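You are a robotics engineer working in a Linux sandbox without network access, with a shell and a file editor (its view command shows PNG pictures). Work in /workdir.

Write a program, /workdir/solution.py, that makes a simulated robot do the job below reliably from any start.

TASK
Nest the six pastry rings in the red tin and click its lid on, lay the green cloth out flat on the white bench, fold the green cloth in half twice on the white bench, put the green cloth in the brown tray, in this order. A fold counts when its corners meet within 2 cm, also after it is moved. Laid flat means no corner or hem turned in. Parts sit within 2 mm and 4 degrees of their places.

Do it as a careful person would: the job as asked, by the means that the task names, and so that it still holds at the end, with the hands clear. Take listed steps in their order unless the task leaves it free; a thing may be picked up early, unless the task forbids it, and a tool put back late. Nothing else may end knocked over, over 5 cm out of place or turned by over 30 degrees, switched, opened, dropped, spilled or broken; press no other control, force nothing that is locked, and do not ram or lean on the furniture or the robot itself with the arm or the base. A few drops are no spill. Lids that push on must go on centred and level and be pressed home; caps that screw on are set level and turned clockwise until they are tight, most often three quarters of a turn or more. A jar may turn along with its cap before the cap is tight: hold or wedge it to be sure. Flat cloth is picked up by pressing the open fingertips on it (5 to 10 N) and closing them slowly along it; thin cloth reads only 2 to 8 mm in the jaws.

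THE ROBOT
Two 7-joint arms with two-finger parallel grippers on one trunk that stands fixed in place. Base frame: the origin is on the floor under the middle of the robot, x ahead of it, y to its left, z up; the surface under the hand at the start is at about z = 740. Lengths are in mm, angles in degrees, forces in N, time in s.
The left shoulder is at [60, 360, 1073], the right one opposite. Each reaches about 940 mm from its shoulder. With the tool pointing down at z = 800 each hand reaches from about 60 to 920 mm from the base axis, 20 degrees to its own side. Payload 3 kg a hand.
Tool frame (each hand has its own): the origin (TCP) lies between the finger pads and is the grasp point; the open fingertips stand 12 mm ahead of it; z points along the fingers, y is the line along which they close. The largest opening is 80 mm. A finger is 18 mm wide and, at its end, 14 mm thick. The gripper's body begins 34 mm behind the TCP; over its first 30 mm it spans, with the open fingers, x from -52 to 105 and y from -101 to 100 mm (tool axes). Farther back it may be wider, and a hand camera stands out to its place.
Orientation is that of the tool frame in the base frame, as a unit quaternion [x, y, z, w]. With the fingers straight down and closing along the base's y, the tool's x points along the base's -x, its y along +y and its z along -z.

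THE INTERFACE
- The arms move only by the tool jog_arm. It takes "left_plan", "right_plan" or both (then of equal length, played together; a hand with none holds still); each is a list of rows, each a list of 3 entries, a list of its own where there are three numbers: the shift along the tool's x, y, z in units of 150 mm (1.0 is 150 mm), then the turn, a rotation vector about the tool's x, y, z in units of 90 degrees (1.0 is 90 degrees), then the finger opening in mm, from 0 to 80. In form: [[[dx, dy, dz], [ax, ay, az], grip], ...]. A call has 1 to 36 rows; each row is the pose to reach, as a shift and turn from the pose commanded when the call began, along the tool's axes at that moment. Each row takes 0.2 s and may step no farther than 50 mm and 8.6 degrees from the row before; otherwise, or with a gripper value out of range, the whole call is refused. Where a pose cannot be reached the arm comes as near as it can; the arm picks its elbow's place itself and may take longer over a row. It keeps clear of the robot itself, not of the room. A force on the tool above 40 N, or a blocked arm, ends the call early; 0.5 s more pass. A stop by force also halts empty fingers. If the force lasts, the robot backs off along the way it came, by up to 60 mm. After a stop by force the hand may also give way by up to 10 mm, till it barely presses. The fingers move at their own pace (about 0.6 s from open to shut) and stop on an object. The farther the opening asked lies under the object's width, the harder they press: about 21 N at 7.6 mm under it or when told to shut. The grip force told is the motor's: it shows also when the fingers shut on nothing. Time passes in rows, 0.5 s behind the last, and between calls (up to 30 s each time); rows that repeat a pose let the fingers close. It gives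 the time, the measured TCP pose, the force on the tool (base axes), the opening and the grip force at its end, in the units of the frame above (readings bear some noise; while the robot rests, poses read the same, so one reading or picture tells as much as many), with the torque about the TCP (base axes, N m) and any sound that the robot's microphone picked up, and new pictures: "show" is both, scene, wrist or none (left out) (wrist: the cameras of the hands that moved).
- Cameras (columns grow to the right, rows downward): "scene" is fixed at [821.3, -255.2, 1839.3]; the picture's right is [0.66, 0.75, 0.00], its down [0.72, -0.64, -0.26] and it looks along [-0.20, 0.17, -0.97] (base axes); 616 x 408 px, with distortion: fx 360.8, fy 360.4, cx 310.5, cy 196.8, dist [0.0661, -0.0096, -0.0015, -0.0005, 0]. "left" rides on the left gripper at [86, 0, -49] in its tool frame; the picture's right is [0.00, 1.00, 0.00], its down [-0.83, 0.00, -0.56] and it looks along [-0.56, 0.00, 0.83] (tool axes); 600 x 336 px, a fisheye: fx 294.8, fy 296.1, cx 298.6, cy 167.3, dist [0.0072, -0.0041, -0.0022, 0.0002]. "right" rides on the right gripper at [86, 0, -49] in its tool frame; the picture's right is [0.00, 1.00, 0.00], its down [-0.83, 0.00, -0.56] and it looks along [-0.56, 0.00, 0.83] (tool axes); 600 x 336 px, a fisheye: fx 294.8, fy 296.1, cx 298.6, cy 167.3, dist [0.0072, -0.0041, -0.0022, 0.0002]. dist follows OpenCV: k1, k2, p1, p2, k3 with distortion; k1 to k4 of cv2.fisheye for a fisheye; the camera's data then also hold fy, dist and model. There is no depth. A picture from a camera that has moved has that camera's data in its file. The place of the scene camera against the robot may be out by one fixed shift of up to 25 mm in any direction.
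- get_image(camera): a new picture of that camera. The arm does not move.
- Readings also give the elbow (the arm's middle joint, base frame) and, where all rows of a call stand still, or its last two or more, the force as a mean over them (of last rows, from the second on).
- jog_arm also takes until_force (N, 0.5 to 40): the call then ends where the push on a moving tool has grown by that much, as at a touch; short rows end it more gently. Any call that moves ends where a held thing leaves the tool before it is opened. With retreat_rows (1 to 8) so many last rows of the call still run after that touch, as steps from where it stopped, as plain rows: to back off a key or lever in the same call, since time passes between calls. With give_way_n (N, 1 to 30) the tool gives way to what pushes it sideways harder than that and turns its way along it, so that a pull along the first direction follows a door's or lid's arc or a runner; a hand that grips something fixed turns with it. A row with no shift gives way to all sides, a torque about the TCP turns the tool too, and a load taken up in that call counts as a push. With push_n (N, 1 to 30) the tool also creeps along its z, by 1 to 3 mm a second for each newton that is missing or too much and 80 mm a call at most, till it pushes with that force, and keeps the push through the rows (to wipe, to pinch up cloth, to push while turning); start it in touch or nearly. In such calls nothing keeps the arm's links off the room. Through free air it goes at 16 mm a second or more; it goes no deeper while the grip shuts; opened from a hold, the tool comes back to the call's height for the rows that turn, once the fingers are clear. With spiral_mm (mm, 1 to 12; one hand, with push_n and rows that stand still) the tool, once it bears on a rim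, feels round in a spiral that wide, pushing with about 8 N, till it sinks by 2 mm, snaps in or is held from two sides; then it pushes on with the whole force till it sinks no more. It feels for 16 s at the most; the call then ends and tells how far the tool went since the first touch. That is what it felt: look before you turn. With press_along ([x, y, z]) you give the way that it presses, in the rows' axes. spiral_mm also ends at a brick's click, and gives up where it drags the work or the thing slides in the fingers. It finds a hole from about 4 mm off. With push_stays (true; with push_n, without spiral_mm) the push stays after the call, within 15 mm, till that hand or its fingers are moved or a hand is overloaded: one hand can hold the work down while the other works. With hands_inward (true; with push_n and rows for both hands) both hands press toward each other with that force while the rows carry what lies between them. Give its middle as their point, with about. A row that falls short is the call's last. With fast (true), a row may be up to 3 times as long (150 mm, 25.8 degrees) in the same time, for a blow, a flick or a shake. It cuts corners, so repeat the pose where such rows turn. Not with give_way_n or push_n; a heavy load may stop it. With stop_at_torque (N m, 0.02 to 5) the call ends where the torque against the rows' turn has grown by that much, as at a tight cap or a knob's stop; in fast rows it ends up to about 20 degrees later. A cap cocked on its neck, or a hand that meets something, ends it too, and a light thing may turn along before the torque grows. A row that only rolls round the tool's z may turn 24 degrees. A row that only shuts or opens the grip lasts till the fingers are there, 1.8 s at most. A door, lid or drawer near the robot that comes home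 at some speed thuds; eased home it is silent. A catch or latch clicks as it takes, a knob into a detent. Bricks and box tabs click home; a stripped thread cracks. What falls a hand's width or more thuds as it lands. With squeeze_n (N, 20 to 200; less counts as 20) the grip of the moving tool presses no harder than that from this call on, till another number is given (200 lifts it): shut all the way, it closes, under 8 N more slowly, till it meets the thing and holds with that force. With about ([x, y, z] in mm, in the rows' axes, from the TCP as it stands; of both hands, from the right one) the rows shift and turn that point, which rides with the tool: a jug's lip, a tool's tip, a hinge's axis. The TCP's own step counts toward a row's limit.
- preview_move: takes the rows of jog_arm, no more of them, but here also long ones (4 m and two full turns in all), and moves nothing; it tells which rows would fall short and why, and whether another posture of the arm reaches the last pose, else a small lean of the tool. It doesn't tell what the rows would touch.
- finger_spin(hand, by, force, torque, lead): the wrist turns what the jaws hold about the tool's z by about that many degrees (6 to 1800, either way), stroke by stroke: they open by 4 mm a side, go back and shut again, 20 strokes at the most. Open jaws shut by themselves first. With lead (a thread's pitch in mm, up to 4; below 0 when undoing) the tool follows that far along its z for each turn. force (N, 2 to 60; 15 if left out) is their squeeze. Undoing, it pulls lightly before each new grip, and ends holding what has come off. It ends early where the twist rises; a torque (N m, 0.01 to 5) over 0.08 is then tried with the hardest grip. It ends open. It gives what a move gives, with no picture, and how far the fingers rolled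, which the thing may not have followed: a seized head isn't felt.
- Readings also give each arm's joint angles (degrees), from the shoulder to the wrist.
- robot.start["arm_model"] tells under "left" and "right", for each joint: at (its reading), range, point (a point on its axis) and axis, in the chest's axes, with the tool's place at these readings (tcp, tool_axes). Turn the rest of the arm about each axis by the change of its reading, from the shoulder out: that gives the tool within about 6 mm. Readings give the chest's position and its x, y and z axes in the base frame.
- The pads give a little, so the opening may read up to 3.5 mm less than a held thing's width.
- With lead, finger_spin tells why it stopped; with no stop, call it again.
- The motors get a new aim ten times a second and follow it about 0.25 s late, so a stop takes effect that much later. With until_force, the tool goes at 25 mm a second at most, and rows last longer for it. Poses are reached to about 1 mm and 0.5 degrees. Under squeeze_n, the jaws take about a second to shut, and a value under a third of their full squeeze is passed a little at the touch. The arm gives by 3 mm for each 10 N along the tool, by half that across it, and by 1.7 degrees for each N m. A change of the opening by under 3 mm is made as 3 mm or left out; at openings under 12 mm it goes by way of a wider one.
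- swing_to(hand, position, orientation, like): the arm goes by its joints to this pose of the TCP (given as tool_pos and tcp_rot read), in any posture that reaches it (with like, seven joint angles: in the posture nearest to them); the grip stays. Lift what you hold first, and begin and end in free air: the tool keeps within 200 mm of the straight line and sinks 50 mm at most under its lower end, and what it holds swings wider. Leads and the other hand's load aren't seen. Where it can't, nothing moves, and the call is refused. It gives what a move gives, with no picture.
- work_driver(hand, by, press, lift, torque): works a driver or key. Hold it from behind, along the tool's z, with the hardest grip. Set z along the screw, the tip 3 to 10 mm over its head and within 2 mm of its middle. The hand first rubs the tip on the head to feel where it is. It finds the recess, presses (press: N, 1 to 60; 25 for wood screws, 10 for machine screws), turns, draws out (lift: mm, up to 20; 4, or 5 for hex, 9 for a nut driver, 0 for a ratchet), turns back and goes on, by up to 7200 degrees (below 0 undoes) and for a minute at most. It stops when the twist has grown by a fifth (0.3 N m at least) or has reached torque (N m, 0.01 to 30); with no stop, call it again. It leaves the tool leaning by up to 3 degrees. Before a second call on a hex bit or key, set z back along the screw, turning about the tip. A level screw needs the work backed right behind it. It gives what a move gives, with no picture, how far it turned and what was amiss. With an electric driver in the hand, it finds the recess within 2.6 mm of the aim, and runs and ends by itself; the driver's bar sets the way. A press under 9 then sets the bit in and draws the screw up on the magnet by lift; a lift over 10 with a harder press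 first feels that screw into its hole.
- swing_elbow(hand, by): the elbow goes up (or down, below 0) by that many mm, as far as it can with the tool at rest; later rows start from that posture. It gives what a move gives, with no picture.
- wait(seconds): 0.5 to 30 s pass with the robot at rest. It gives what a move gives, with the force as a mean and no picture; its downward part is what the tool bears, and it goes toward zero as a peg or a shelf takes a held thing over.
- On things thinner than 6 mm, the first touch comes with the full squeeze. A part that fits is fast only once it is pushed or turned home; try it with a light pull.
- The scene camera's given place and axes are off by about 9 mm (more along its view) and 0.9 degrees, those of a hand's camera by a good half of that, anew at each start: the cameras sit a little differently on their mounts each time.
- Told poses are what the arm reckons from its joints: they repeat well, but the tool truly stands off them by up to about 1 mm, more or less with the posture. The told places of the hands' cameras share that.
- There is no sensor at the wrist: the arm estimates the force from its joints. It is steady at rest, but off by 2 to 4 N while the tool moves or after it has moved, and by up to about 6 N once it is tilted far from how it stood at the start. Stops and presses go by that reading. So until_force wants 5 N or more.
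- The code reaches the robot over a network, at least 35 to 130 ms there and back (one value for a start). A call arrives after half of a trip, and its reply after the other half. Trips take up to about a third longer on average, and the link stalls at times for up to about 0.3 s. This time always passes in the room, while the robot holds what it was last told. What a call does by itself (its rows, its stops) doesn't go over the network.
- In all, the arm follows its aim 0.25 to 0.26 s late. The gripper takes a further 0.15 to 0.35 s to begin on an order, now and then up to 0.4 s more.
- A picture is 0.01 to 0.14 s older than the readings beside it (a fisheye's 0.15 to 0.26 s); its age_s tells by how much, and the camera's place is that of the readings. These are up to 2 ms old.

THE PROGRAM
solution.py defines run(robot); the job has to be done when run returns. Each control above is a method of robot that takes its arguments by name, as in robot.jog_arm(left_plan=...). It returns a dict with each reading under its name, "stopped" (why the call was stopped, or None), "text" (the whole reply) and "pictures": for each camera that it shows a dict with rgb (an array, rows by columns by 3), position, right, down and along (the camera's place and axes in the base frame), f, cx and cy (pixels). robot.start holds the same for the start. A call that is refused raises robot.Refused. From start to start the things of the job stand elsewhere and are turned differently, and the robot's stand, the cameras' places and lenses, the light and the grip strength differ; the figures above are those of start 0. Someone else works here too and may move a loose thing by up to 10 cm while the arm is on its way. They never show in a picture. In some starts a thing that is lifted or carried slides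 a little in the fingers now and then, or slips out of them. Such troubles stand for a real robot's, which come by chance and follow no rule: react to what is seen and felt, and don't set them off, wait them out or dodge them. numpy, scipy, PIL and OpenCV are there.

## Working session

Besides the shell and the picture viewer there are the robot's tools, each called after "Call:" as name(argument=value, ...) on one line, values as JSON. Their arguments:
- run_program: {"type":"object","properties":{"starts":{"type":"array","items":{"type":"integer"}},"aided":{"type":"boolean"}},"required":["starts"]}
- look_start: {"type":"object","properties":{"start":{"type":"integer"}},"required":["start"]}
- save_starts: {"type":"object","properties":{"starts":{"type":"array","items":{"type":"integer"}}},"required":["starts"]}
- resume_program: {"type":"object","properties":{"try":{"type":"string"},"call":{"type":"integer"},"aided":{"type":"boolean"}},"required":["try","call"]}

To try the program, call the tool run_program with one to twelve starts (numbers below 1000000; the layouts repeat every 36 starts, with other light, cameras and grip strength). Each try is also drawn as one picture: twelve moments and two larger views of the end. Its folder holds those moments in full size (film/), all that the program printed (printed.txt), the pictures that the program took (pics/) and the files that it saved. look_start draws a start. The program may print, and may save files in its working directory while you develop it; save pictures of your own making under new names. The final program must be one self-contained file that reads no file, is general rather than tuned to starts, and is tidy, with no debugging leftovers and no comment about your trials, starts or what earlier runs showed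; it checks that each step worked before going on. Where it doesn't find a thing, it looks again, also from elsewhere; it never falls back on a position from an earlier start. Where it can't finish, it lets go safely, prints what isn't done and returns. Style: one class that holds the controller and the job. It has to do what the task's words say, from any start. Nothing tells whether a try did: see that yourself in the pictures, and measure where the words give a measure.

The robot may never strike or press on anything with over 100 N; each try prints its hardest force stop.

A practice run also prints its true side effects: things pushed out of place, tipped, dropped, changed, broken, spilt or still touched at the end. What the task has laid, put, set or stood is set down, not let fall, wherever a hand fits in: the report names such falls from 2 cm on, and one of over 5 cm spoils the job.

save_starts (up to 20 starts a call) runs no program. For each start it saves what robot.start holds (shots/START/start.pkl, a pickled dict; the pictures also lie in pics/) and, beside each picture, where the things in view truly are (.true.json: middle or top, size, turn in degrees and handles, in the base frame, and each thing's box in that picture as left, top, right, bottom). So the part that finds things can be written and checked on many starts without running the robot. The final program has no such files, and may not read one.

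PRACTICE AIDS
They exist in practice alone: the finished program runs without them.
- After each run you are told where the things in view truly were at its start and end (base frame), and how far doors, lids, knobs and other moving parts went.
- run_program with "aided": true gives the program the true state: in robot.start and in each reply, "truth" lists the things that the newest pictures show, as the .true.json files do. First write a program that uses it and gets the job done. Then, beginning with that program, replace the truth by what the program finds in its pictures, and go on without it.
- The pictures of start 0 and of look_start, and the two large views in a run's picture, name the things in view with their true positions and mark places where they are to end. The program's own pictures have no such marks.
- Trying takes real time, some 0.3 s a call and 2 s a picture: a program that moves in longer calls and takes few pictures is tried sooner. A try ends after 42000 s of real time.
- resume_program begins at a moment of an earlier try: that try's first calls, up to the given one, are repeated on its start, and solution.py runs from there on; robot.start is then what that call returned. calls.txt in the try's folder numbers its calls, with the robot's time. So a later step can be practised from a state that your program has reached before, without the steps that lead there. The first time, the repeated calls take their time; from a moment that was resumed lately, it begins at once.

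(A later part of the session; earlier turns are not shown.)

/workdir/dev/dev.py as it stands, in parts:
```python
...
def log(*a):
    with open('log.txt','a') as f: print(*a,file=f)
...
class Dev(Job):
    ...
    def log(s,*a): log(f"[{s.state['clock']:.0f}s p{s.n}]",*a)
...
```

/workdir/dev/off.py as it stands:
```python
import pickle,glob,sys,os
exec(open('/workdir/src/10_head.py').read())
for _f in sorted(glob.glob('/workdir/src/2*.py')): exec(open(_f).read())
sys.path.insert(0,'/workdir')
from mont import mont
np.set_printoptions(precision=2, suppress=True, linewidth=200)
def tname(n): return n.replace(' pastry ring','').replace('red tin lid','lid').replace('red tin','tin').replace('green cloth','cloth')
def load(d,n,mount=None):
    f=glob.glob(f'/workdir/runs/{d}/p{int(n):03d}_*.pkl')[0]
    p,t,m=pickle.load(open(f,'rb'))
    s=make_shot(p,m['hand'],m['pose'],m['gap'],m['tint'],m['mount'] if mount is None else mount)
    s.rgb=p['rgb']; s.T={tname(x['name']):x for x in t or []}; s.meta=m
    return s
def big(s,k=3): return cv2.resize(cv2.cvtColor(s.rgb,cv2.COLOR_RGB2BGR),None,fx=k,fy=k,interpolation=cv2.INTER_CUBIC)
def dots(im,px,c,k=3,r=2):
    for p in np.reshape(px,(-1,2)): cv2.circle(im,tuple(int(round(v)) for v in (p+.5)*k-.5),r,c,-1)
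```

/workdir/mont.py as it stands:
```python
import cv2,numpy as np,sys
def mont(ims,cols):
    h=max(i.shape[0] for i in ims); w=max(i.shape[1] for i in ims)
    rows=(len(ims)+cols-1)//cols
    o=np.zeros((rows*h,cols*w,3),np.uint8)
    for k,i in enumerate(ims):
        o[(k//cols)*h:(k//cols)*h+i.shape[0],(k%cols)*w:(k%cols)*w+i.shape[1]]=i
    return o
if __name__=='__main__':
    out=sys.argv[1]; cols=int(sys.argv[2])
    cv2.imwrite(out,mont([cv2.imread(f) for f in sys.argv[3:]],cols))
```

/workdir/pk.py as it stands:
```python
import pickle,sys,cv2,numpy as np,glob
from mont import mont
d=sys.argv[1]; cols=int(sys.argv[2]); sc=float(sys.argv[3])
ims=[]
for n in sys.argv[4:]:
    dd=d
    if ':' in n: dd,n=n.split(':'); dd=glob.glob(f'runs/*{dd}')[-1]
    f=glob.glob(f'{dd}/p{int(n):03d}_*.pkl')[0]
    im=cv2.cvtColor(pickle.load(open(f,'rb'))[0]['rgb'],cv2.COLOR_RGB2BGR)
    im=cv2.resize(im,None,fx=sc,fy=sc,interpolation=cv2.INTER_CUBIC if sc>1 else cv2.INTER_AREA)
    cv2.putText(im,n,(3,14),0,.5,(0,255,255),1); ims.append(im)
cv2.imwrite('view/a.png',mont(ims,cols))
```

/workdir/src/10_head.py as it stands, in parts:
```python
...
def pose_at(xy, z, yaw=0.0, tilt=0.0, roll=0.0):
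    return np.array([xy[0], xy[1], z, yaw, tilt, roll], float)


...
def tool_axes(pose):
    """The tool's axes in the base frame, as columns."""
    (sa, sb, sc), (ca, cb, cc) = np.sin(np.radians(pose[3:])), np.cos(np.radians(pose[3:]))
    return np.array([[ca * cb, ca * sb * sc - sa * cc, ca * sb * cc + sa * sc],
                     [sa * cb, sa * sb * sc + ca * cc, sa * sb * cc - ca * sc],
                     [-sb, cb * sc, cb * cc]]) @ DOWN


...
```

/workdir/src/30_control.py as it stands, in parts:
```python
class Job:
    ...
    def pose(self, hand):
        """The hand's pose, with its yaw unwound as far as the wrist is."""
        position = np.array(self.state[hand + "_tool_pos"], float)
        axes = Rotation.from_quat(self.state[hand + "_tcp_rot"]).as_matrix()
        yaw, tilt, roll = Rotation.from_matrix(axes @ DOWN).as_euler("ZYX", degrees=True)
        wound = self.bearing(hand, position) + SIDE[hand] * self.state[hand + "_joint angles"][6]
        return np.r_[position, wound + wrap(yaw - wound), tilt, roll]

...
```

Call:
run_program(starts=[0,1,6,9,13,14,18,21,25,26,29,34], aided=true)

```text
start 0: the program ran to its end; ended at 331 s after 234 calls; force stops 0; side effects: none; picture: runs/009_start0/film.png
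truly, at the start (base frame, mm): red tin middle [758.0, 290.0, 750.0], turned 90.0 degrees; purple pastry ring middle [674.0, 141.0, 755.0], turned -95.0 degrees; green pastry ring middle [565.0, 266.0, 755.0], turned -78.0 degrees; yellow pastry ring middle [674.0, 215.0, 755.0], turned -176.0 degrees; orange pastry ring middle [638.0, 368.0, 755.0], turned 144.0 degrees; pink pastry ring middle [596.0, 96.0, 755.0], turned -117.0 degrees; teal pastry ring middle [813.0, 147.0, 755.0], turned 23.0 degrees; red tin lid middle [882.0, 378.0, 764.0], turned 97.0 degrees; green cloth middle [783.0, -54.0, 759.0], its own corners [[732.0, 77.0, 741.0], [824.0, 4.0, 741.0], [826.0, -106.0, 766.0], [685.0, -155.0, 741.0]], 25% lying open; white bench top [810.0, -10.0, 740.0], turned -90.0 degrees; shift tray top [670.0, -410.0, 744.0], turned -90.0 degrees; brown tray middle [670.0, -410.0, 755.0], turned -90.0 degrees
truly, at the end (base frame, mm): red tin middle [758.0, 290.0, 750.0], turned 90.0 degrees; purple pastry ring middle [674.0, 141.0, 755.0], turned -95.0 degrees; green pastry ring middle [565.0, 266.0, 755.0], turned -78.0 degrees; yellow pastry ring middle [674.0, 215.0, 755.0], turned -176.0 degrees; orange pastry ring middle [638.0, 368.0, 755.0], turned 144.0 degrees; pink pastry ring middle [595.0, 79.0, 755.0], turned -122.0 degrees; teal pastry ring middle [751.0, 292.0, 759.0], turned 30.0 degrees; red tin lid middle [882.0, 378.0, 764.0], turned 97.0 degrees; green cloth middle [783.0, -54.0, 759.0], its own corners [[732.0, 77.0, 741.0], [824.0, 4.0, 741.0], [826.0, -106.0, 766.0], [685.0, -155.0, 741.0]], 25% lying open; white bench top [810.0, -10.0, 740.0], turned -90.0 degrees; shift tray top [670.0, -410.0, 744.0], turned -90.0 degrees;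 brown tray middle [670.0, -410.0, 755.0], turned -90.0 degrees
FAILED the pink ring has shifted in the fingers

start 1: the program ran to its end; ended at 272 s after 169 calls; force stops 0; side effects: none; picture: runs/009_start1/film.png
truly, at the start (base frame, mm): red tin middle [543.0, 410.0, 750.0], turned 8.0 degrees; purple pastry ring middle [760.0, 409.0, 755.0], turned 100.0 degrees; green pastry ring middle [421.0, 362.0, 755.0], turned 22.0 degrees; yellow pastry ring middle [361.0, 105.0, 755.0], turned 134.0 degrees; orange pastry ring middle [459.0, 464.0, 755.0], turned -160.0 degrees; pink pastry ring middle [665.0, 227.0, 755.0], turned -110.0 degrees; teal pastry ring middle [630.0, 283.0, 755.0], turned -17.0 degrees; red tin lid middle [593.0, 184.0, 764.0], turned 89.0 degrees; green cloth middle [646.0, -40.0, 761.0], its own corners [[577.0, 75.0, 741.0], [681.0, 11.0, 741.0], [690.0, -53.0, 761.0], [586.0, -133.0, 741.0]], 22% lying open; white bench top [660.0, -10.0, 740.0], turned -90.0 degrees; shift tray top [520.0, -410.0, 744.0], turned -90.0 degrees; brown tray middle [520.0, -410.0, 755.0], turned -90.0 degrees
truly, at the end (base frame, mm): red tin middle [543.0, 410.0, 750.0], turned 8.0 degrees; purple pastry ring middle [760.0, 409.0, 755.0], turned 100.0 degrees; green pastry ring middle [421.0, 362.0, 755.0], turned 22.0 degrees; yellow pastry ring middle [361.0, 105.0, 755.0], turned 134.0 degrees; orange pastry ring middle [459.0, 464.0, 755.0], turned -160.0 degrees; pink pastry ring middle [665.0, 227.0, 755.0], turned -110.0 degrees; teal pastry ring middle [473.0, 173.0, 755.0], turned -36.0 degrees; red tin lid middle [593.0, 184.0, 764.0], turned 89.0 degrees; green cloth middle [646.0, -40.0, 761.0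], its own corners [[577.0, 75.0, 741.0], [681.0, 11.0, 741.0], [690.0, -53.0, 761.0], [586.0, -133.0, 741.0]], 22% lying open; shift tray top [520.0, -410.0, 744.0], turned -90.0 degrees; brown tray middle [520.0, -410.0, 755.0], turned -90.0 degrees
FAILED the teal ring has shifted in the fingers

start 6: the program ran to its end; ended at 233 s after 170 calls; force stops 0; side effects: none; picture: runs/009_start6/film.png
truly, at the start (base frame, mm): red tin middle [672.0, 134.0, 750.0], turned -134.0 degrees; purple pastry ring middle [611.0, 544.0, 755.0], turned -5.0 degrees; green pastry ring middle [472.0, 236.0, 755.0], turned -32.0 degrees; yellow pastry ring middle [631.0, 272.0, 755.0], turned 177.0 degrees; orange pastry ring middle [777.0, 387.0, 755.0], turned -29.0 degrees; pink pastry ring middle [488.0, 307.0, 755.0], turned 127.0 degrees; teal pastry ring middle [574.0, 192.0, 755.0], turned 37.0 degrees; red tin lid middle [449.0, 451.0, 764.0], turned 127.0 degrees; green cloth middle [611.0, -49.0, 761.0], its own corners [[536.0, 66.0, 741.0], [646.0, 12.0, 741.0], [668.0, -41.0, 770.0], [602.0, -147.0, 772.0]], 21% lying open; white bench top [710.0, -10.0, 740.0], turned -90.0 degrees; shift tray top [570.0, -410.0, 744.0], turned -90.0 degrees; brown tray middle [570.0, -410.0, 755.0], turned -90.0 degrees
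truly, at the end (base frame, mm): red tin middle [674.0, 134.0, 750.0], turned -134.0 degrees; purple pastry ring middle [675.0, 134.0, 759.0], turned -52.0 degrees; green pastry ring middle [674.0, 134.0, 759.0], turned -32.0 degrees; red tin lid middle [674.0, 134.0, 774.0], turned 93.0 degrees; green cloth middle [611.0, -49.0, 761.0], its own corners [[536.0, 66.0, 741.0], [646.0, 12.0, 741.0], [668.0, -41.0, 770.0], [602.0, -147.0, 772.0]], 21% lying open; white bench top [710.0, -10.0, 740.0], turned -90.0 degrees; shift tray top [570.0, -410.0, 744.0], turned -90.0 degrees; brown tray middle [570.0, -410.0, 755.0], turned -90.0 degrees

start 9: the program ran to its end; ended at 273 s after 143 calls; force stops 0; side effects: none; picture: runs/009_start9/film.png
truly, at the start (base frame, mm): red tin middle [922.0, 373.0, 750.0], turned 150.0 degrees; purple pastry ring middle [511.0, 472.0, 755.0], turned 4.0 degrees; green pastry ring middle [828.0, 218.0, 755.0], turned 160.0 degrees; yellow pastry ring middle [466.0, 135.0, 755.0], turned -158.0 degrees; orange pastry ring middle [748.0, 121.0, 755.0], turned 99.0 degrees; pink pastry ring middle [642.0, 156.0, 755.0], turned 58.0 degrees; teal pastry ring middle [693.0, 474.0, 755.0], turned -18.0 degrees; red tin lid middle [646.0, 303.0, 764.0], turned 32.0 degrees; green cloth middle [699.0, -52.0, 760.0], its own corners [[619.0, 57.0, 741.0], [721.0, 20.0, 741.0], [744.0, -80.0, 764.0], [663.0, -74.0, 767.0]], 22% lying open; white bench top [760.0, -10.0, 740.0], turned -90.0 degrees; shift tray top [620.0, -410.0, 744.0], turned -90.0 degrees; brown tray middle [620.0, -410.0, 755.0], turned -90.0 degrees
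truly, at the end (base frame, mm): red tin middle [922.0, 373.0, 750.0], turned 150.0 degrees; purple pastry ring middle [511.0, 472.0, 755.0], turned 4.0 degrees; green pastry ring middle [828.0, 218.0, 755.0], turned 160.0 degrees; yellow pastry ring middle [466.0, 135.0, 755.0], turned -158.0 degrees; orange pastry ring middle [748.0, 121.0, 755.0], turned 99.0 degrees; pink pastry ring middle [642.0, 156.0, 755.0], turned 58.0 degrees; teal pastry ring middle [567.0, 201.0, 755.0], turned 126.0 degrees; red tin lid middle [650.0, 243.0, 764.0], turned 32.0 degrees; green cloth middle [699.0, -52.0, 760.0], its own corners [[619.0, 57.0, 741.0], [721.0, 20.0, 741.0], [744.0, -80.0, 764.0], [663.0, -74.0, 767.0]], 22% lying open; white bench top [760.0, -10.0, 740.0], turned -90.0 degrees; shift tray top [620.0, -410.0, 744.0], turned -90.0 degrees; brown tray middle [620.0, -410.0, 755.0], turned -90.0 degrees
FAILED the teal ring has shifted in the fingers

start 13: the program ran to its end; ended at 282 s after 195 calls; force stops 0; side effects: none; picture: runs/009_start13/film.png
truly, at the start (base frame, mm): red tin middle [552.0, 267.0, 750.0], turned -86.0 degrees; purple pastry ring middle [359.0, 139.0, 755.0], turned 85.0 degrees; green pastry ring middle [378.0, 453.0, 755.0], turned -133.0 degrees; yellow pastry ring middle [385.0, 217.0, 755.0], turned -120.0 degrees; orange pastry ring middle [421.0, 323.0, 755.0], turned -135.0 degrees; pink pastry ring middle [271.0, 297.0, 755.0], turned -45.0 degrees; teal pastry ring middle [390.0, 37.0, 755.0], turned -25.0 degrees; red tin lid middle [582.0, 120.0, 764.0], turned -158.0 degrees; green cloth middle [523.0, -53.0, 763.0], its own corners [[457.0, 52.0, 741.0], [571.0, 1.0, 741.0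], [593.0, -65.0, 772.0], [444.0, -88.0, 796.0]], 20% lying open; white bench top [610.0, -60.0, 740.0], turned -90.0 degrees; shift tray top [470.0, -460.0, 744.0], turned -90.0 degrees
truly, at the end (base frame, mm): red tin middle [553.0, 267.0, 750.0], turned -86.0 degrees; purple pastry ring middle [554.0, 267.0, 759.0], turned 111.0 degrees; green pastry ring middle [554.0, 268.0, 759.0], turned -160.0 degrees; yellow pastry ring middle [555.0, 267.0, 759.0], turned -62.0 degrees; red tin lid middle [553.0, 267.0, 774.0], turned -145.0 degrees; green cloth middle [523.0, -53.0, 763.0], its own corners [[457.0, 52.0, 741.0], [571.0, 1.0, 741.0], [593.0, -65.0, 772.0], [444.0, -88.0, 796.0]], 20% lying open; white bench top [610.0, -60.0, 740.0], turned -90.0 degrees; shift tray top [470.0, -460.0, 744.0], turned -90.0 degrees; brown tray middle [470.0, -460.0, 755.0], turned -90.0 degrees

start 14: the program ran to its end; ended at 281 s after 168 calls; force stops 0; side effects: none; picture: runs/009_start14/film.png
truly, at the start (base frame, mm): red tin middle [501.0, 84.0, 750.0], turned -54.0 degrees; purple pastry ring middle [480.0, 530.0, 755.0], turned -45.0 degrees; green pastry ring middle [503.0, 332.0, 755.0], turned 155.0 degrees; yellow pastry ring middle [641.0, 435.0, 755.0], turned 102.0 degrees; orange pastry ring middle [832.0, 461.0, 755.0], turned -144.0 degrees; pink pastry ring middle [536.0, 209.0, 755.0], turned 134.0 degrees; teal pastry ring middle [831.0, 354.0, 755.0], turned -102.0 degrees; red tin lid middle [899.0, 198.0, 764.0], turned -155.0 degrees; green cloth middle [639.0, -111.0, 760.0], its own corners [[615.0, 18.0, 742.0], [692.0, -61.0, 741.0], [664.0, -163.0, 761.0], [536.0, -212.0, 741.0]], 24% lying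 open; white bench top [760.0, -10.0, 740.0], turned -90.0 degrees; shift tray top [620.0, -410.0, 744.0], turned -90.0 degrees; brown tray middle [620.0, -410.0, 755.0], turned -90.0 degrees
truly, at the end (base frame, mm): red tin middle [501.0, 84.0, 750.0], turned -54.0 degrees; purple pastry ring middle [480.0, 530.0, 755.0], turned -45.0 degrees; green pastry ring middle [503.0, 332.0, 755.0], turned 155.0 degrees; yellow pastry ring middle [641.0, 435.0, 755.0], turned 102.0 degrees; orange pastry ring middle [832.0, 461.0, 755.0], turned -144.0 degrees; pink pastry ring middle [536.0, 209.0, 755.0], turned 134.0 degrees; teal pastry ring middle [502.0, 84.0, 759.0], turned -134.0 degrees; red tin lid middle [899.0, 198.0, 764.0], turned -155.0 degrees; green cloth middle [639.0, -111.0, 760.0], its own corners [[615.0, 18.0, 742.0], [692.0, -61.0, 741.0], [664.0, -163.0, 761.0], [536.0, -212.0, 741.0]], 24% lying open; white bench top [760.0, -10.0, 740.0], turned -90.0 degrees; shift tray top [620.0, -410.0, 744.0], turned -90.0 degrees; brown tray middle [620.0, -410.0, 755.0], turned -90.0 degrees
FAILED no hand can grasp the teal ring

start 18: the program ran to its end; ended at 288 s after 204 calls; force stops 0; side effects: none; picture: runs/009_start18/film.png
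truly, at the start (base frame, mm): red tin middle [755.0, 152.0, 750.0], turned -170.0 degrees; purple pastry ring middle [341.0, 157.0, 755.0], turned -1.0 degrees; green pastry ring middle [552.0, 99.0, 755.0], turned -167.0 degrees; yellow pastry ring middle [344.0, 455.0, 755.0], turned 29.0 degrees; orange pastry ring middle [320.0, 254.0, 755.0], turned -102.0 degrees; pink pastry ring middle [419.0, 105.0, 755.0], turned 137.0 degrees; teal pastry ring middle [406.0, 217.0, 755.0], turned -126.0 degrees; red tin lid middle [679.0, 457.0, 764.0], turned -22.0 degrees; green cloth middle [500.0, -105.0, 761.0], its own corners [[454.0, 22.0, 741.0], [542.0, -51.0, 741.0], [536.0, -146.0, 782.0], [491.0, -116.0, 816.0]], 22% lying open; white bench top [610.0, -60.0, 740.0], turned -90.0 degrees; shift tray top [470.0, -460.0, 744.0], turned -90.0 degrees; brown tray middle [470.0, -460.0, 755.0], turned -90.0 degrees
truly, at the end (base frame, mm): red tin middle [756.0, 152.0, 750.0], turned -170.0 degrees; purple pastry ring middle [757.0, 152.0, 759.0], turned 18.0 degrees; green pastry ring middle [757.0, 152.0, 759.0], turned -160.0 degrees; yellow pastry ring middle [756.0, 152.0, 759.0], turned -5.0 degrees; red tin lid middle [756.0, 152.0, 774.0], turned -48.0 degrees; green cloth middle [500.0, -105.0, 761.0], its own corners [[454.0, 22.0, 741.0], [542.0, -51.0, 741.0], [536.0, -146.0, 782.0], [491.0, -116.0, 816.0]], 22% lying open; white bench top [610.0, -60.0, 740.0], turned -90.0 degrees; shift tray top [470.0, -460.0, 744.0], turned -90.0 degrees; brown tray middle [470.0, -460.0, 755.0], turned -90.0 degrees

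start 21: the program ran to its end; ended at 300 s after 192 calls; force stops 0; side effects: none; picture: runs/009_start21/film.png
truly, at the start (base frame, mm): red tin middle [842.0, 90.0, 750.0], turned 51.0 degrees; purple pastry ring middle [725.0, 106.0, 755.0], turned 154.0 degrees; green pastry ring middle [540.0, 229.0, 755.0], turned -112.0 degrees; yellow pastry ring middle [695.0, 237.0, 755.0], turned -121.0 degrees; orange pastry ring middle [674.0, 317.0, 755.0], turned -17.0 degrees; pink pastry ring middle [509.0, 431.0, 755.0], turned 89.0 degrees; teal pastry ring middle [697.0, 38.0, 755.0], turned 180.0 degrees; red tin lid middle [666.0, 442.0, 764.0], turned -80.0 degrees; green cloth middle [649.0, -112.0, 762.0], its own corners [[615.0, 12.0, 744.0], [708.0, -68.0, 741.0], [680.0, -162.0, 772.0], [604.0, -194.0, 776.0]], 21% lying open; white bench top [760.0, -110.0, 740.0], turned -90.0 degrees; shift tray top [620.0, -510.0, 744.0], turned -90.0 degrees; brown tray middle [620.0, -510.0, 755.0], turned -90.0 degrees
truly, at the end (base frame, mm): red tin middle [846.0, 89.0, 750.0], turned 52.0 degrees; purple pastry ring middle [845.0, 89.0, 759.0], turned 36.0 degrees; green pastry ring middle [845.0, 90.0, 759.0], turned 79.0 degrees; yellow pastry ring middle [845.0, 89.0, 759.0], turned 66.0 degrees; orange pastry ring middle [845.0, 89.0, 759.0], turned 165.0 degrees; pink pastry ring middle [846.0, 89.0, 759.0], turned -104.0 degrees; teal pastry ring middle [846.0, 88.0, 759.0], turned 82.0 degrees; red tin lid middle [846.0, 89.0, 774.0], turned 88.0 degrees; green cloth middle [649.0, -112.0, 762.0], its own corners [[615.0, 12.0, 744.0], [708.0, -68.0, 741.0], [680.0, -162.0, 772.0], [604.0, -194.0, 776.0]], 21%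 lying open; white bench top [760.0, -110.0, 740.0], turned -90.0 degrees; shift tray top [620.0, -510.0, 744.0], turned -90.0 degrees; brown tray middle [620.0, -510.0, 755.0], turned -90.0 degrees

start 25: the program ran to its end; ended at 284 s after 203 calls; force stops 0; side effects: none; picture: runs/009_start25/film.png
truly, at the start (base frame, mm): red tin middle [382.0, 334.0, 750.0], turned -20.0 degrees; purple pastry ring middle [524.0, 542.0, 755.0], turned 37.0 degrees; green pastry ring middle [607.0, 235.0, 755.0], turned -15.0 degrees; yellow pastry ring middle [649.0, 418.0, 755.0], turned 37.0 degrees; orange pastry ring middle [506.0, 276.0, 755.0], turned -171.0 degrees; pink pastry ring middle [505.0, 176.0, 755.0], turned -79.0 degrees; teal pastry ring middle [397.0, 207.0, 755.0], turned -130.0 degrees; red tin lid middle [704.0, 138.0, 764.0], turned 177.0 degrees; green cloth middle [612.0, -39.0, 762.0], its own corners [[576.0, 83.0, 741.0], [676.0, 42.0, 741.0], [665.0, -49.0, 759.0], [508.0, -156.0, 745.0]], 25% lying open; white bench top [660.0, -10.0, 740.0], turned -90.0 degrees; shift tray top [520.0, -410.0, 744.0], turned -90.0 degrees; brown tray middle [520.0, -410.0, 755.0], turned -90.0 degrees
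truly, at the end (base frame, mm): red tin middle [382.0, 334.0, 750.0], turned -20.0 degrees; purple pastry ring middle [383.0, 335.0, 759.0], turned 10.0 degrees; green pastry ring middle [382.0, 336.0, 759.0], turned -7.0 degrees; yellow pastry ring middle [383.0, 336.0, 759.0], turned 27.0 degrees; orange pastry ring middle [383.0, 335.0, 759.0], turned -172.0 degrees; pink pastry ring middle [383.0, 334.0, 759.0], turned -60.0 degrees; teal pastry ring middle [382.0, 335.0, 759.0], turned -165.0 degrees; red tin lid middle [382.0, 334.0, 774.0], turned -169.0 degrees; green cloth middle [612.0, -39.0, 762.0], its own corners [[576.0, 83.0, 741.0], [676.0, 42.0, 741.0], [665.0, -49.0, 759.0], [508.0, -156.0, 745.0]], 25% lying open; white bench top [660.0, -10.0, 740.0], turned -90.0 degrees; shift tray top [520.0, -410.0, 744.0], turned -90.0 degrees; brown tray middle [520.0, -410.0, 755.0], turned -90.0 degrees

start 26: the program ran to its end; ended at 239 s after 169 calls; force stops 0; side effects: none; picture: runs/009_start26/film.png
truly, at the start (base frame, mm): red tin middle [620.0, 66.0, 750.0], turned -136.0 degrees; purple pastry ring middle [370.0, 247.0, 755.0], turned -86.0 degrees; green pastry ring middle [378.0, 425.0, 755.0], turned 129.0 degrees; yellow pastry ring middle [426.0, 131.0, 755.0], turned -138.0 degrees; orange pastry ring middle [639.0, 377.0, 755.0], turned 84.0 degrees; pink pastry ring middle [333.0, 333.0, 755.0], turned 12.0 degrees; teal pastry ring middle [434.0, 349.0, 755.0], turned 164.0 degrees; red tin lid middle [732.0, 119.0, 764.0], turned 106.0 degrees; green cloth middle [502.0, -156.0, 762.0], its own corners [[449.0, -40.0, 741.0], [541.0, -93.0, 741.0], [560.0, -193.0, 769.0], [427.0, -215.0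, 756.0]], 23% lying open; white bench top [610.0, -60.0, 740.0], turned -90.0 degrees; shift tray top [470.0, -460.0, 744.0], turned -90.0 degrees; brown tray middle [470.0, -460.0, 755.0], turned -90.0 degrees
truly, at the end (base frame, mm): red tin middle [621.0, 66.0, 750.0], turned -135.0 degrees; purple pastry ring middle [622.0, 66.0, 759.0], turned -93.0 degrees; green pastry ring middle [622.0, 65.0, 759.0], turned 91.0 degrees; red tin lid middle [621.0, 66.0, 774.0], turned 98.0 degrees; green cloth middle [502.0, -156.0, 762.0], its own corners [[449.0, -40.0, 741.0], [541.0, -93.0, 741.0], [560.0, -193.0, 769.0], [427.0, -215.0, 756.0]], 23% lying open; white bench top [610.0, -60.0, 740.0], turned -90.0 degrees; shift tray top [470.0, -460.0, 744.0], turned -90.0 degrees; brown tray middle [470.0, -460.0, 755.0], turned -90.0 degrees

start 29: the program ran to its end; ended at 255 s after 182 calls; force stops 0; side effects: none; picture: runs/009_start29/film.png
truly, at the start (base frame, mm): red tin middle [688.0, 227.0, 750.0], turned 86.0 degrees; purple pastry ring middle [662.0, 561.0, 755.0], turned -71.0 degrees; green pastry ring middle [334.0, 392.0, 755.0], turned 96.0 degrees; yellow pastry ring middle [457.0, 358.0, 755.0], turned 174.0 degrees; orange pastry ring middle [329.0, 123.0, 755.0], turned 46.0 degrees; pink pastry ring middle [360.0, 457.0, 755.0], turned 30.0 degrees; teal pastry ring middle [408.0, 249.0, 755.0], turned -74.0 degrees; red tin lid middle [698.0, 421.0, 764.0], turned 34.0 degrees; green cloth middle [489.0, 3.0, 763.0], its own corners [[417.0, 110.0, 741.0], [538.0, 64.0, 741.0], [563.0, 5.0, 765.0], [398.0, -8.0, 800.0]], 20% lying open; white bench top [610.0, 40.0, 740.0], turned -90.0 degrees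; shift tray top [470.0, -360.0, 744.0], turned -90.0 degrees; brown tray middle [470.0, -360.0, 755.0], turned -90.0 degrees
truly, at the end (base frame, mm): red tin middle [690.0, 226.0, 750.0], turned 86.0 degrees; purple pastry ring middle [690.0, 226.0, 759.0], turned -101.0 degrees; green pastry ring middle [690.0, 227.0, 759.0], turned 72.0 degrees; red tin lid middle [690.0, 226.0, 774.0], turned 17.0 degrees; green cloth middle [489.0, 3.0, 763.0], its own corners [[417.0, 110.0, 741.0], [538.0, 64.0, 741.0], [563.0, 5.0, 765.0], [398.0, -8.0, 800.0]], 20% lying open; white bench top [610.0, 40.0, 740.0], turned -90.0 degrees; shift tray top [470.0, -360.0, 744.0], turned -90.0 degrees; brown tray middle [470.0, -360.0, 755.0], turned -90.0 degrees

start 34: the program ran to its end; ended at 283 s after 175 calls; force stops 0; side effects: none; picture: runs/009_start34/film.png
truly, at the start (base frame, mm): red tin middle [855.0, 346.0, 750.0], turned 123.0 degrees; purple pastry ring middle [621.0, 238.0, 755.0], turned -74.0 degrees; green pastry ring middle [529.0, 224.0, 755.0], turned 101.0 degrees; yellow pastry ring middle [667.0, 365.0, 755.0], turned -126.0 degrees; orange pastry ring middle [562.0, 441.0, 755.0], turned 145.0 degrees; pink pastry ring middle [829.0, 188.0, 755.0], turned -25.0 degrees; teal pastry ring middle [760.0, 92.0, 755.0], turned 125.0 degrees; red tin lid middle [624.0, 99.0, 764.0], turned -16.0 degrees; green cloth middle [648.0, -116.0, 761.0], its own corners [[624.0, 10.0, 741.0], [712.0, -60.0, 741.0], [728.0, -142.0, 752.0], [573.0, -98.0, 741.0]], 22% lying open; white bench top [810.0, -60.0, 740.0], turned -90.0 degrees; shift tray top [670.0, -460.0, 744.0], turned -90.0 degrees; brown tray middle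 [670.0, -460.0, 755.0], turned -90.0 degrees
truly, at the end (base frame, mm): red tin middle [857.0, 346.0, 750.0], turned 124.0 degrees; purple pastry ring middle [857.0, 346.0, 759.0], turned -62.0 degrees; green pastry ring middle [857.0, 346.0, 759.0], turned 116.0 degrees; red tin lid middle [857.0, 346.0, 774.0], turned 9.0 degrees; green cloth middle [648.0, -116.0, 761.0], its own corners [[624.0, 10.0, 741.0], [712.0, -60.0, 741.0], [728.0, -142.0, 752.0], [573.0, -98.0, 741.0]], 22% lying open; white bench top [810.0, -60.0, 740.0], turned -90.0 degrees; shift tray top [670.0, -460.0, 744.0], turned -90.0 degrees; brown tray middle [670.0, -460.0, 755.0], turned -90.0 degrees
```

```bash
cd /workdir
for s in 0 1 9 14; do echo == $s; grep -E "held|FAILED|find_again|stand_up|lower_into|nested fit|centre_ring|!" runs/009_start$s/log.txt | head -14| cut -c1-150; done; echo; grep -h -E "held" runs/009_start{6,13,18,21,25,26,29,34}/log.txt | grep -v "ax \[0. 0.\]" | cut -c1-100|head -20;  grep -h -E "centre_ring" runs/009_start{6,13,18,21,25,26,29,34}/log.txt | sed 's/.*TRUE//' | tr '\n' ' '
```

```text
== 0
[77s p15] held teal [-1.3 -0.8 35. ] ax [-2.4  0.2] m 0.90
[78s p16] held teal [-0.8 -0.6 34.9] ax [-3.1  0.3] m 0.88
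[86s p16] lower_into_seat left True [ 0.1 -0.1 -0.3  0.   0.1 -0. ]
   nested fit teal [-1.1 -0.5  0. ] 0.98
[90s p17] centre_ring left teal TRUE [-1.  0.  9.]
[101s p19] held pink [ 0.7 -0.9 32.4] ax [0. 0.] m 1.00
[109s p19] lower_into_seat left False [0.2 0.8 4.  0.  0.  0. ]
[111s p20] held pink [ 7.8 -0.8 31.6] ax [19.1 -1.8] m 1.00
[111s p20] nest_ring FAILED the pink ring has shifted in the fingers
[131s p24] find_again pink 
[142s p26] held pink [ 0.5 -1.1 33.6] ax [0. 0.] m 1.00
[145s p26] lower_into_seat left False [ 0.3 -0.1 30.7 -0.   0.   0. ]
[148s p27] held pink [-0.3 -0.4 34.7] ax [ 2.1 -0.2] m 1.00
[151s p27] lower_into_seat left False [ 0.8  0.2 29.  -0.  -0.  -0.1]
== 1
[67s p14] held teal [-1.7  0.7 32.7] ax [-7.7 -0.8] m 0.81
[67s p14] nest_ring FAILED the teal ring has shifted in the fingers
[82s p17] find_again teal 
[94s p19] held teal [-2.3  0.8 34.2] ax [-4.1 -0.4] m 0.78
[94s p19] nest_ring FAILED the teal ring has shifted in the fingers
[125s p27] find_again teal 
[137s p29] held teal [-1.7  0.7 34.1] ax [-7.2 -0.8] m 0.82
[137s p29] nest_ring FAILED the teal ring has shifted in the fingers
[168s p37] find_again teal 
[179s p39] held teal [-1.4  0.7 33.5] ax [-3.5 -0.4] m 0.84
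[179s p39] nest_ring FAILED the teal ring has shifted in the fingers
[211s p47] find_again teal 
[222s p49] held teal [-4.3  1.2 35.6] ax [-10.1  -1.1] m 0.66
[222s p49] nest_ring FAILED the teal ring has shifted in the fingers
== 9
[73s p15] held teal [-19.   -1.1  34.7] ax [-11.2  -0.3] m 1.00
[73s p15] nest_ring FAILED the teal ring has shifted in the fingers
[98s p19] find_again teal 
[112s p21] held teal [-17.   -0.8  33. ] ax [-5.4 -0.1] m 1.00
[112s p21] nest_ring FAILED the teal ring has shifted in the fingers
[138s p25] find_again teal 
[152s p27] held teal [-21.1  -1.1  33.5] ax [-11.1  -0.3] m 0.93
[152s p27] nest_ring FAILED the teal ring has shifted in the fingers
[195s p36] survey FAILED the tin is not found
[208s p40] find_again teal 
[222s p42] held teal [-18.   -1.1  33.3] ax [-8.3 -0.2] m 1.00
[222s p42] nest_ring FAILED the teal ring has shifted in the fingers
[248s p46] find_again teal 
[263s p48] held teal [-18.6  -1.1  34.6] ax [-9.8 -0.2] m 0.95
== 14
[42s p10]   ! right hand out of reach, approached as far as the arm can: row 12 (row 12: the arm would meet the other arm; short by 2.0 mm and 4.0 deg
[68s p14] held teal [-1.4 -0.3 34.5] ax [-2.9  1.9] m 0.86
[70s p14]   ! stopped in row 4 (left hand): the held thing left the tool; the commanded pose is now the measured one
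[70s p14] nest_ring FAILED the teal ring slipped
[113s p27] find_again teal 
[113s p27] pick_up FAILED no hand can grasp the teal ring
[113s p27] nest_ring FAILED no hand can grasp the teal ring
[155s p40] find_again teal 
[155s p40] pick_up FAILED no hand can grasp the teal ring
[155s p40] nest_ring FAILED no hand can grasp the teal ring
[197s p53] find_again teal 
[197s p53] pick_up FAILED no hand can grasp the teal ring
[197s p53] nest_ring FAILED no hand can grasp the teal ring
[239s p66] find_again teal 

[78s p15] held teal [-1.8  1.3 33.7] ax [-5.7  1.1] m 0.84
[108s p21] held teal [-1.   0.9 33.2] ax [-2.4  0.4] m 0.79
[74s p15] held teal [-2.1 -1.1 37.5] ax [-2.6  0.8] m 0.92
[76s p16] held teal [-2.2 -1.1 36.6] ax [-4.6  1.4] m 0.87
[107s p22] held teal [-3.7 -1.  35. ] ax [-0.5  0.2] m 0.97
[203s p33] held yellow [-6.6 -0.8 37.1] ax [-1.3  0.4] m 1.00
[78s p16] held teal [-7.5  0.7 34.6] ax [-0.  0.] m 0.90
[80s p17] held teal [-8.4  0.6 34.1] ax [-6.6  0.5] m 0.82
[114s p24] held teal [-8.   0.6 35.2] ax [ 2.1 -0.2] m 0.87
[200s p35] held yellow [-5.3  0.8 32.4] ax [ 2.3 -0.2] m 1.00
[82s p16] held teal [-2.2 -1.4 34.7] ax [-2.2  1.2] m 0.85
[66s p14] held teal [-1.3 -0.4 33.8] ax [-3.7  0.8] m 0.96
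[91s p19] held teal [-0.9 -0.5 35.5] ax [-2.1  0.4] m 0.89
[70s p15] held teal [-8.  -1.4 31.6] ax [4.  2.2] m 1.00
[102s p20] held teal [-0.5  0.7 33.7] ax [-2.5  0. ] m 0.87
 [2. 0. 9.]  [2. 0. 9.]  [2. 0. 9.]  [1. 0. 9.]  [0. 0. 9.]  [0. 0. 9.]  [0. 0. 9.]  [0. 0. 9.]  [0. 0. 9.]  [1. 0. 9.]  [0. 1. 9.]  [1. 0. 9.]  [ 0. -1.  9.]  [1. 0. 9.]  [ 1. -1.  9.]  [0. 0. 9.]  [1. 0. 9.]  [ 1. -1.  9.]  [-1. -1.  9.]  [-1.  0.  9.]  [-2.  0.  9.]  [-1.  0.  9.]  [-1.  1.  9.]  [-2.  0.  9.]  [0. 1. 9.]  [1. 0. 9.]  [0. 1. 9.]  [1. 2. 9.]  [0. 2. 9.]  [1. 1. 9.]  [1. 1. 9.]  [0. 0. 9.]  [ 1. -1.  9.]  [0. 0. 9.]  [1. 0. 9.]  [0. 0. 9.]  [0. 1. 9.]  [0. 0. 9.]  [1. 0. 9.]  [0. 0. 9.]  [1. 0. 9.]  [0. 0. 9.]  [-1.  0.  9.]  [1. 0. 9.]  [2. 0. 9.]  [0. 0. 9.]  [0. 0. 9.]  [0. 0. 9.] 
```

```bash
cd /workdir && cat > dev/t11.py <<'EOF'
exec(open('dev/off.py').read())
import re
for st in (0,6,13,18,21,25,26,29,34):
    d=f'009_start{st}'; L=open(f'runs/{d}/log.txt').read(); o=[]
    for m in re.finditer(r'p(\d+)\] held (\w+) \[([^\]]*)\].*\n.*\n.*lower_into_seat left True \[([^\]]*)\]',L):
        n=int(m.group(1)); name=m.group(2)
        if name=='lid': continue
        a=load(d,n); b=load(d,n+1)
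        if name not in b.T or 'tin' not in b.T: continue
        ax=tool_axes(pose_at([0,0],0,a.pose[3]))
        h=np.array(m.group(3).split(),float)@tool_axes(a.pose).T@ax
        tr=(np.array(b.T[name]['centre'])-b.T['tin']['centre'])@ax
        tk=np.array(m.group(4).split(),float)[:3]@ax
        o.append(f"{name[:2]} h{h[0]:.1f},{h[1]:.1f} k{tk[0]:.1f},{tk[1]:.1f} T{tr[0]:.1f},{tr[1]:.1f}")
    print(st,' | '.join(o))
EOF
python3 dev/t11.py; python3 pk.py runs/009_start0 3 0.9 17 19 20 009_start1:14 009_start14:15 009_start9:15
```

```text
0 te h-0.8,-0.5 k-0.1,-0.1 T1.0,-0.1
6 te h0.6,-0.6 k-0.3,-0.1 T-1.9,0.7 | pi h0.1,-0.9 k0.1,0.2 T-1.9,0.7 | or h-0.1,-0.6 k0.2,-0.1 T-1.9,0.7 | ye h0.5,-0.8 k0.1,0.2 T-0.9,0.3 | gr h0.3,-0.3 k0.5,0.3 T0.0,0.0 | pu h-0.7,-0.3 k0.2,-0.2 T0.0,0.0
13 te h-0.9,1.1 k-0.1,-0.1 T0.0,0.0 | pi h-0.6,1.1 k0.3,-0.2 T0.0,0.0 | or h-0.5,1.2 k0.3,0.0 T0.0,0.0 | ye h-1.3,1.2 k-0.2,0.4 T-1.0,0.2 | gr h0.7,1.2 k-0.0,0.4 T0.2,1.0 | pu h-0.2,1.0 k0.6,-0.1 T-1.0,0.2
18 te h-3.5,-0.8 k1.2,-0.3 T1.9,-0.6 | pi h0.9,-0.7 k-0.0,0.5 T-1.0,0.3 | or h-0.1,-0.5 k-0.4,0.0 T-1.2,0.7 | ye h0.1,-0.8 k0.2,0.0 T0.0,0.0 | gr h0.7,-1.0 k-0.4,-0.2 T-1.0,0.3 | pu h0.2,-1.0 k-0.4,-0.1 T-1.2,-0.7
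21 te h1.6,0.6 k-0.1,0.6 T-2.0,0.1 | pi h1.3,0.7 k-0.1,0.3 T-2.0,0.1 | or h0.8,0.3 k0.4,-0.0 T-2.0,0.1 | ye h1.6,0.8 k-0.3,-0.2 T-1.0,0.1 | gr h1.4,0.7 k0.3,-0.7 T-1.1,-0.9 | pu h1.4,0.3 k-0.2,-0.1 T-2.0,0.1
25 te h-1.7,0.5 k0.3,0.5 T2.1,0.9 | pi h0.5,1.1 k-0.6,-0.3 T-1.0,0.1 | or h0.1,0.9 k-0.0,-0.3 T0.1,1.0 | ye h0.4,0.8 k0.2,0.1 T-0.8,2.1 | gr h-0.1,0.5 k0.0,0.2 T0.2,2.0 | pu h0.1,0.9 k0.1,0.7 T-0.9,1.1
26 te h-0.1,-1.7 k0.3,0.2 T-0.4,1.4 | pi h0.7,-1.6 k0.2,-0.4 T0.0,0.0 | or h-1.5,-1.0 k-0.8,0.1 T-1.3,-0.4 | ye h-0.3,-1.3 k-0.1,0.2 T0.0,0.0 | gr h-0.2,-1.4 k0.0,-0.6 T-0.9,0.5 | pu h0.5,-1.1 k0.1,0.3 T0.0,0.0
29 te h-0.8,-0.5 k-1.0,0.6 T0.2,1.0 | pi h1.1,-0.5 k0.2,0.4 T0.0,0.0 | or h1.1,-0.9 k0.0,0.1 T-1.0,0.2 | ye h-0.1,-1.1 k0.1,-0.4 T0.0,0.0 | gr h-0.4,-0.8 k0.4,0.0 T-1.0,0.2 | pu h-0.9,-0.6 k0.5,-0.1 T0.0,0.0
34 te h-0.5,0.7 k0.6,0.1 T1.0,-0.0 | pi h0.0,0.9 k-0.5,0.2 T-1.0,0.0 | or h0.5,1.0 k-0.4,-0.2 T-2.0,0.0 | ye h-0.2,0.8 k-0.3,0.7 T0.0,0.0 | gr h-0.1,1.0 k0.3,-0.5 T0.0,0.0 | pu h0.3,0.9 k0.6,-0.0 T0.0,0.0
```

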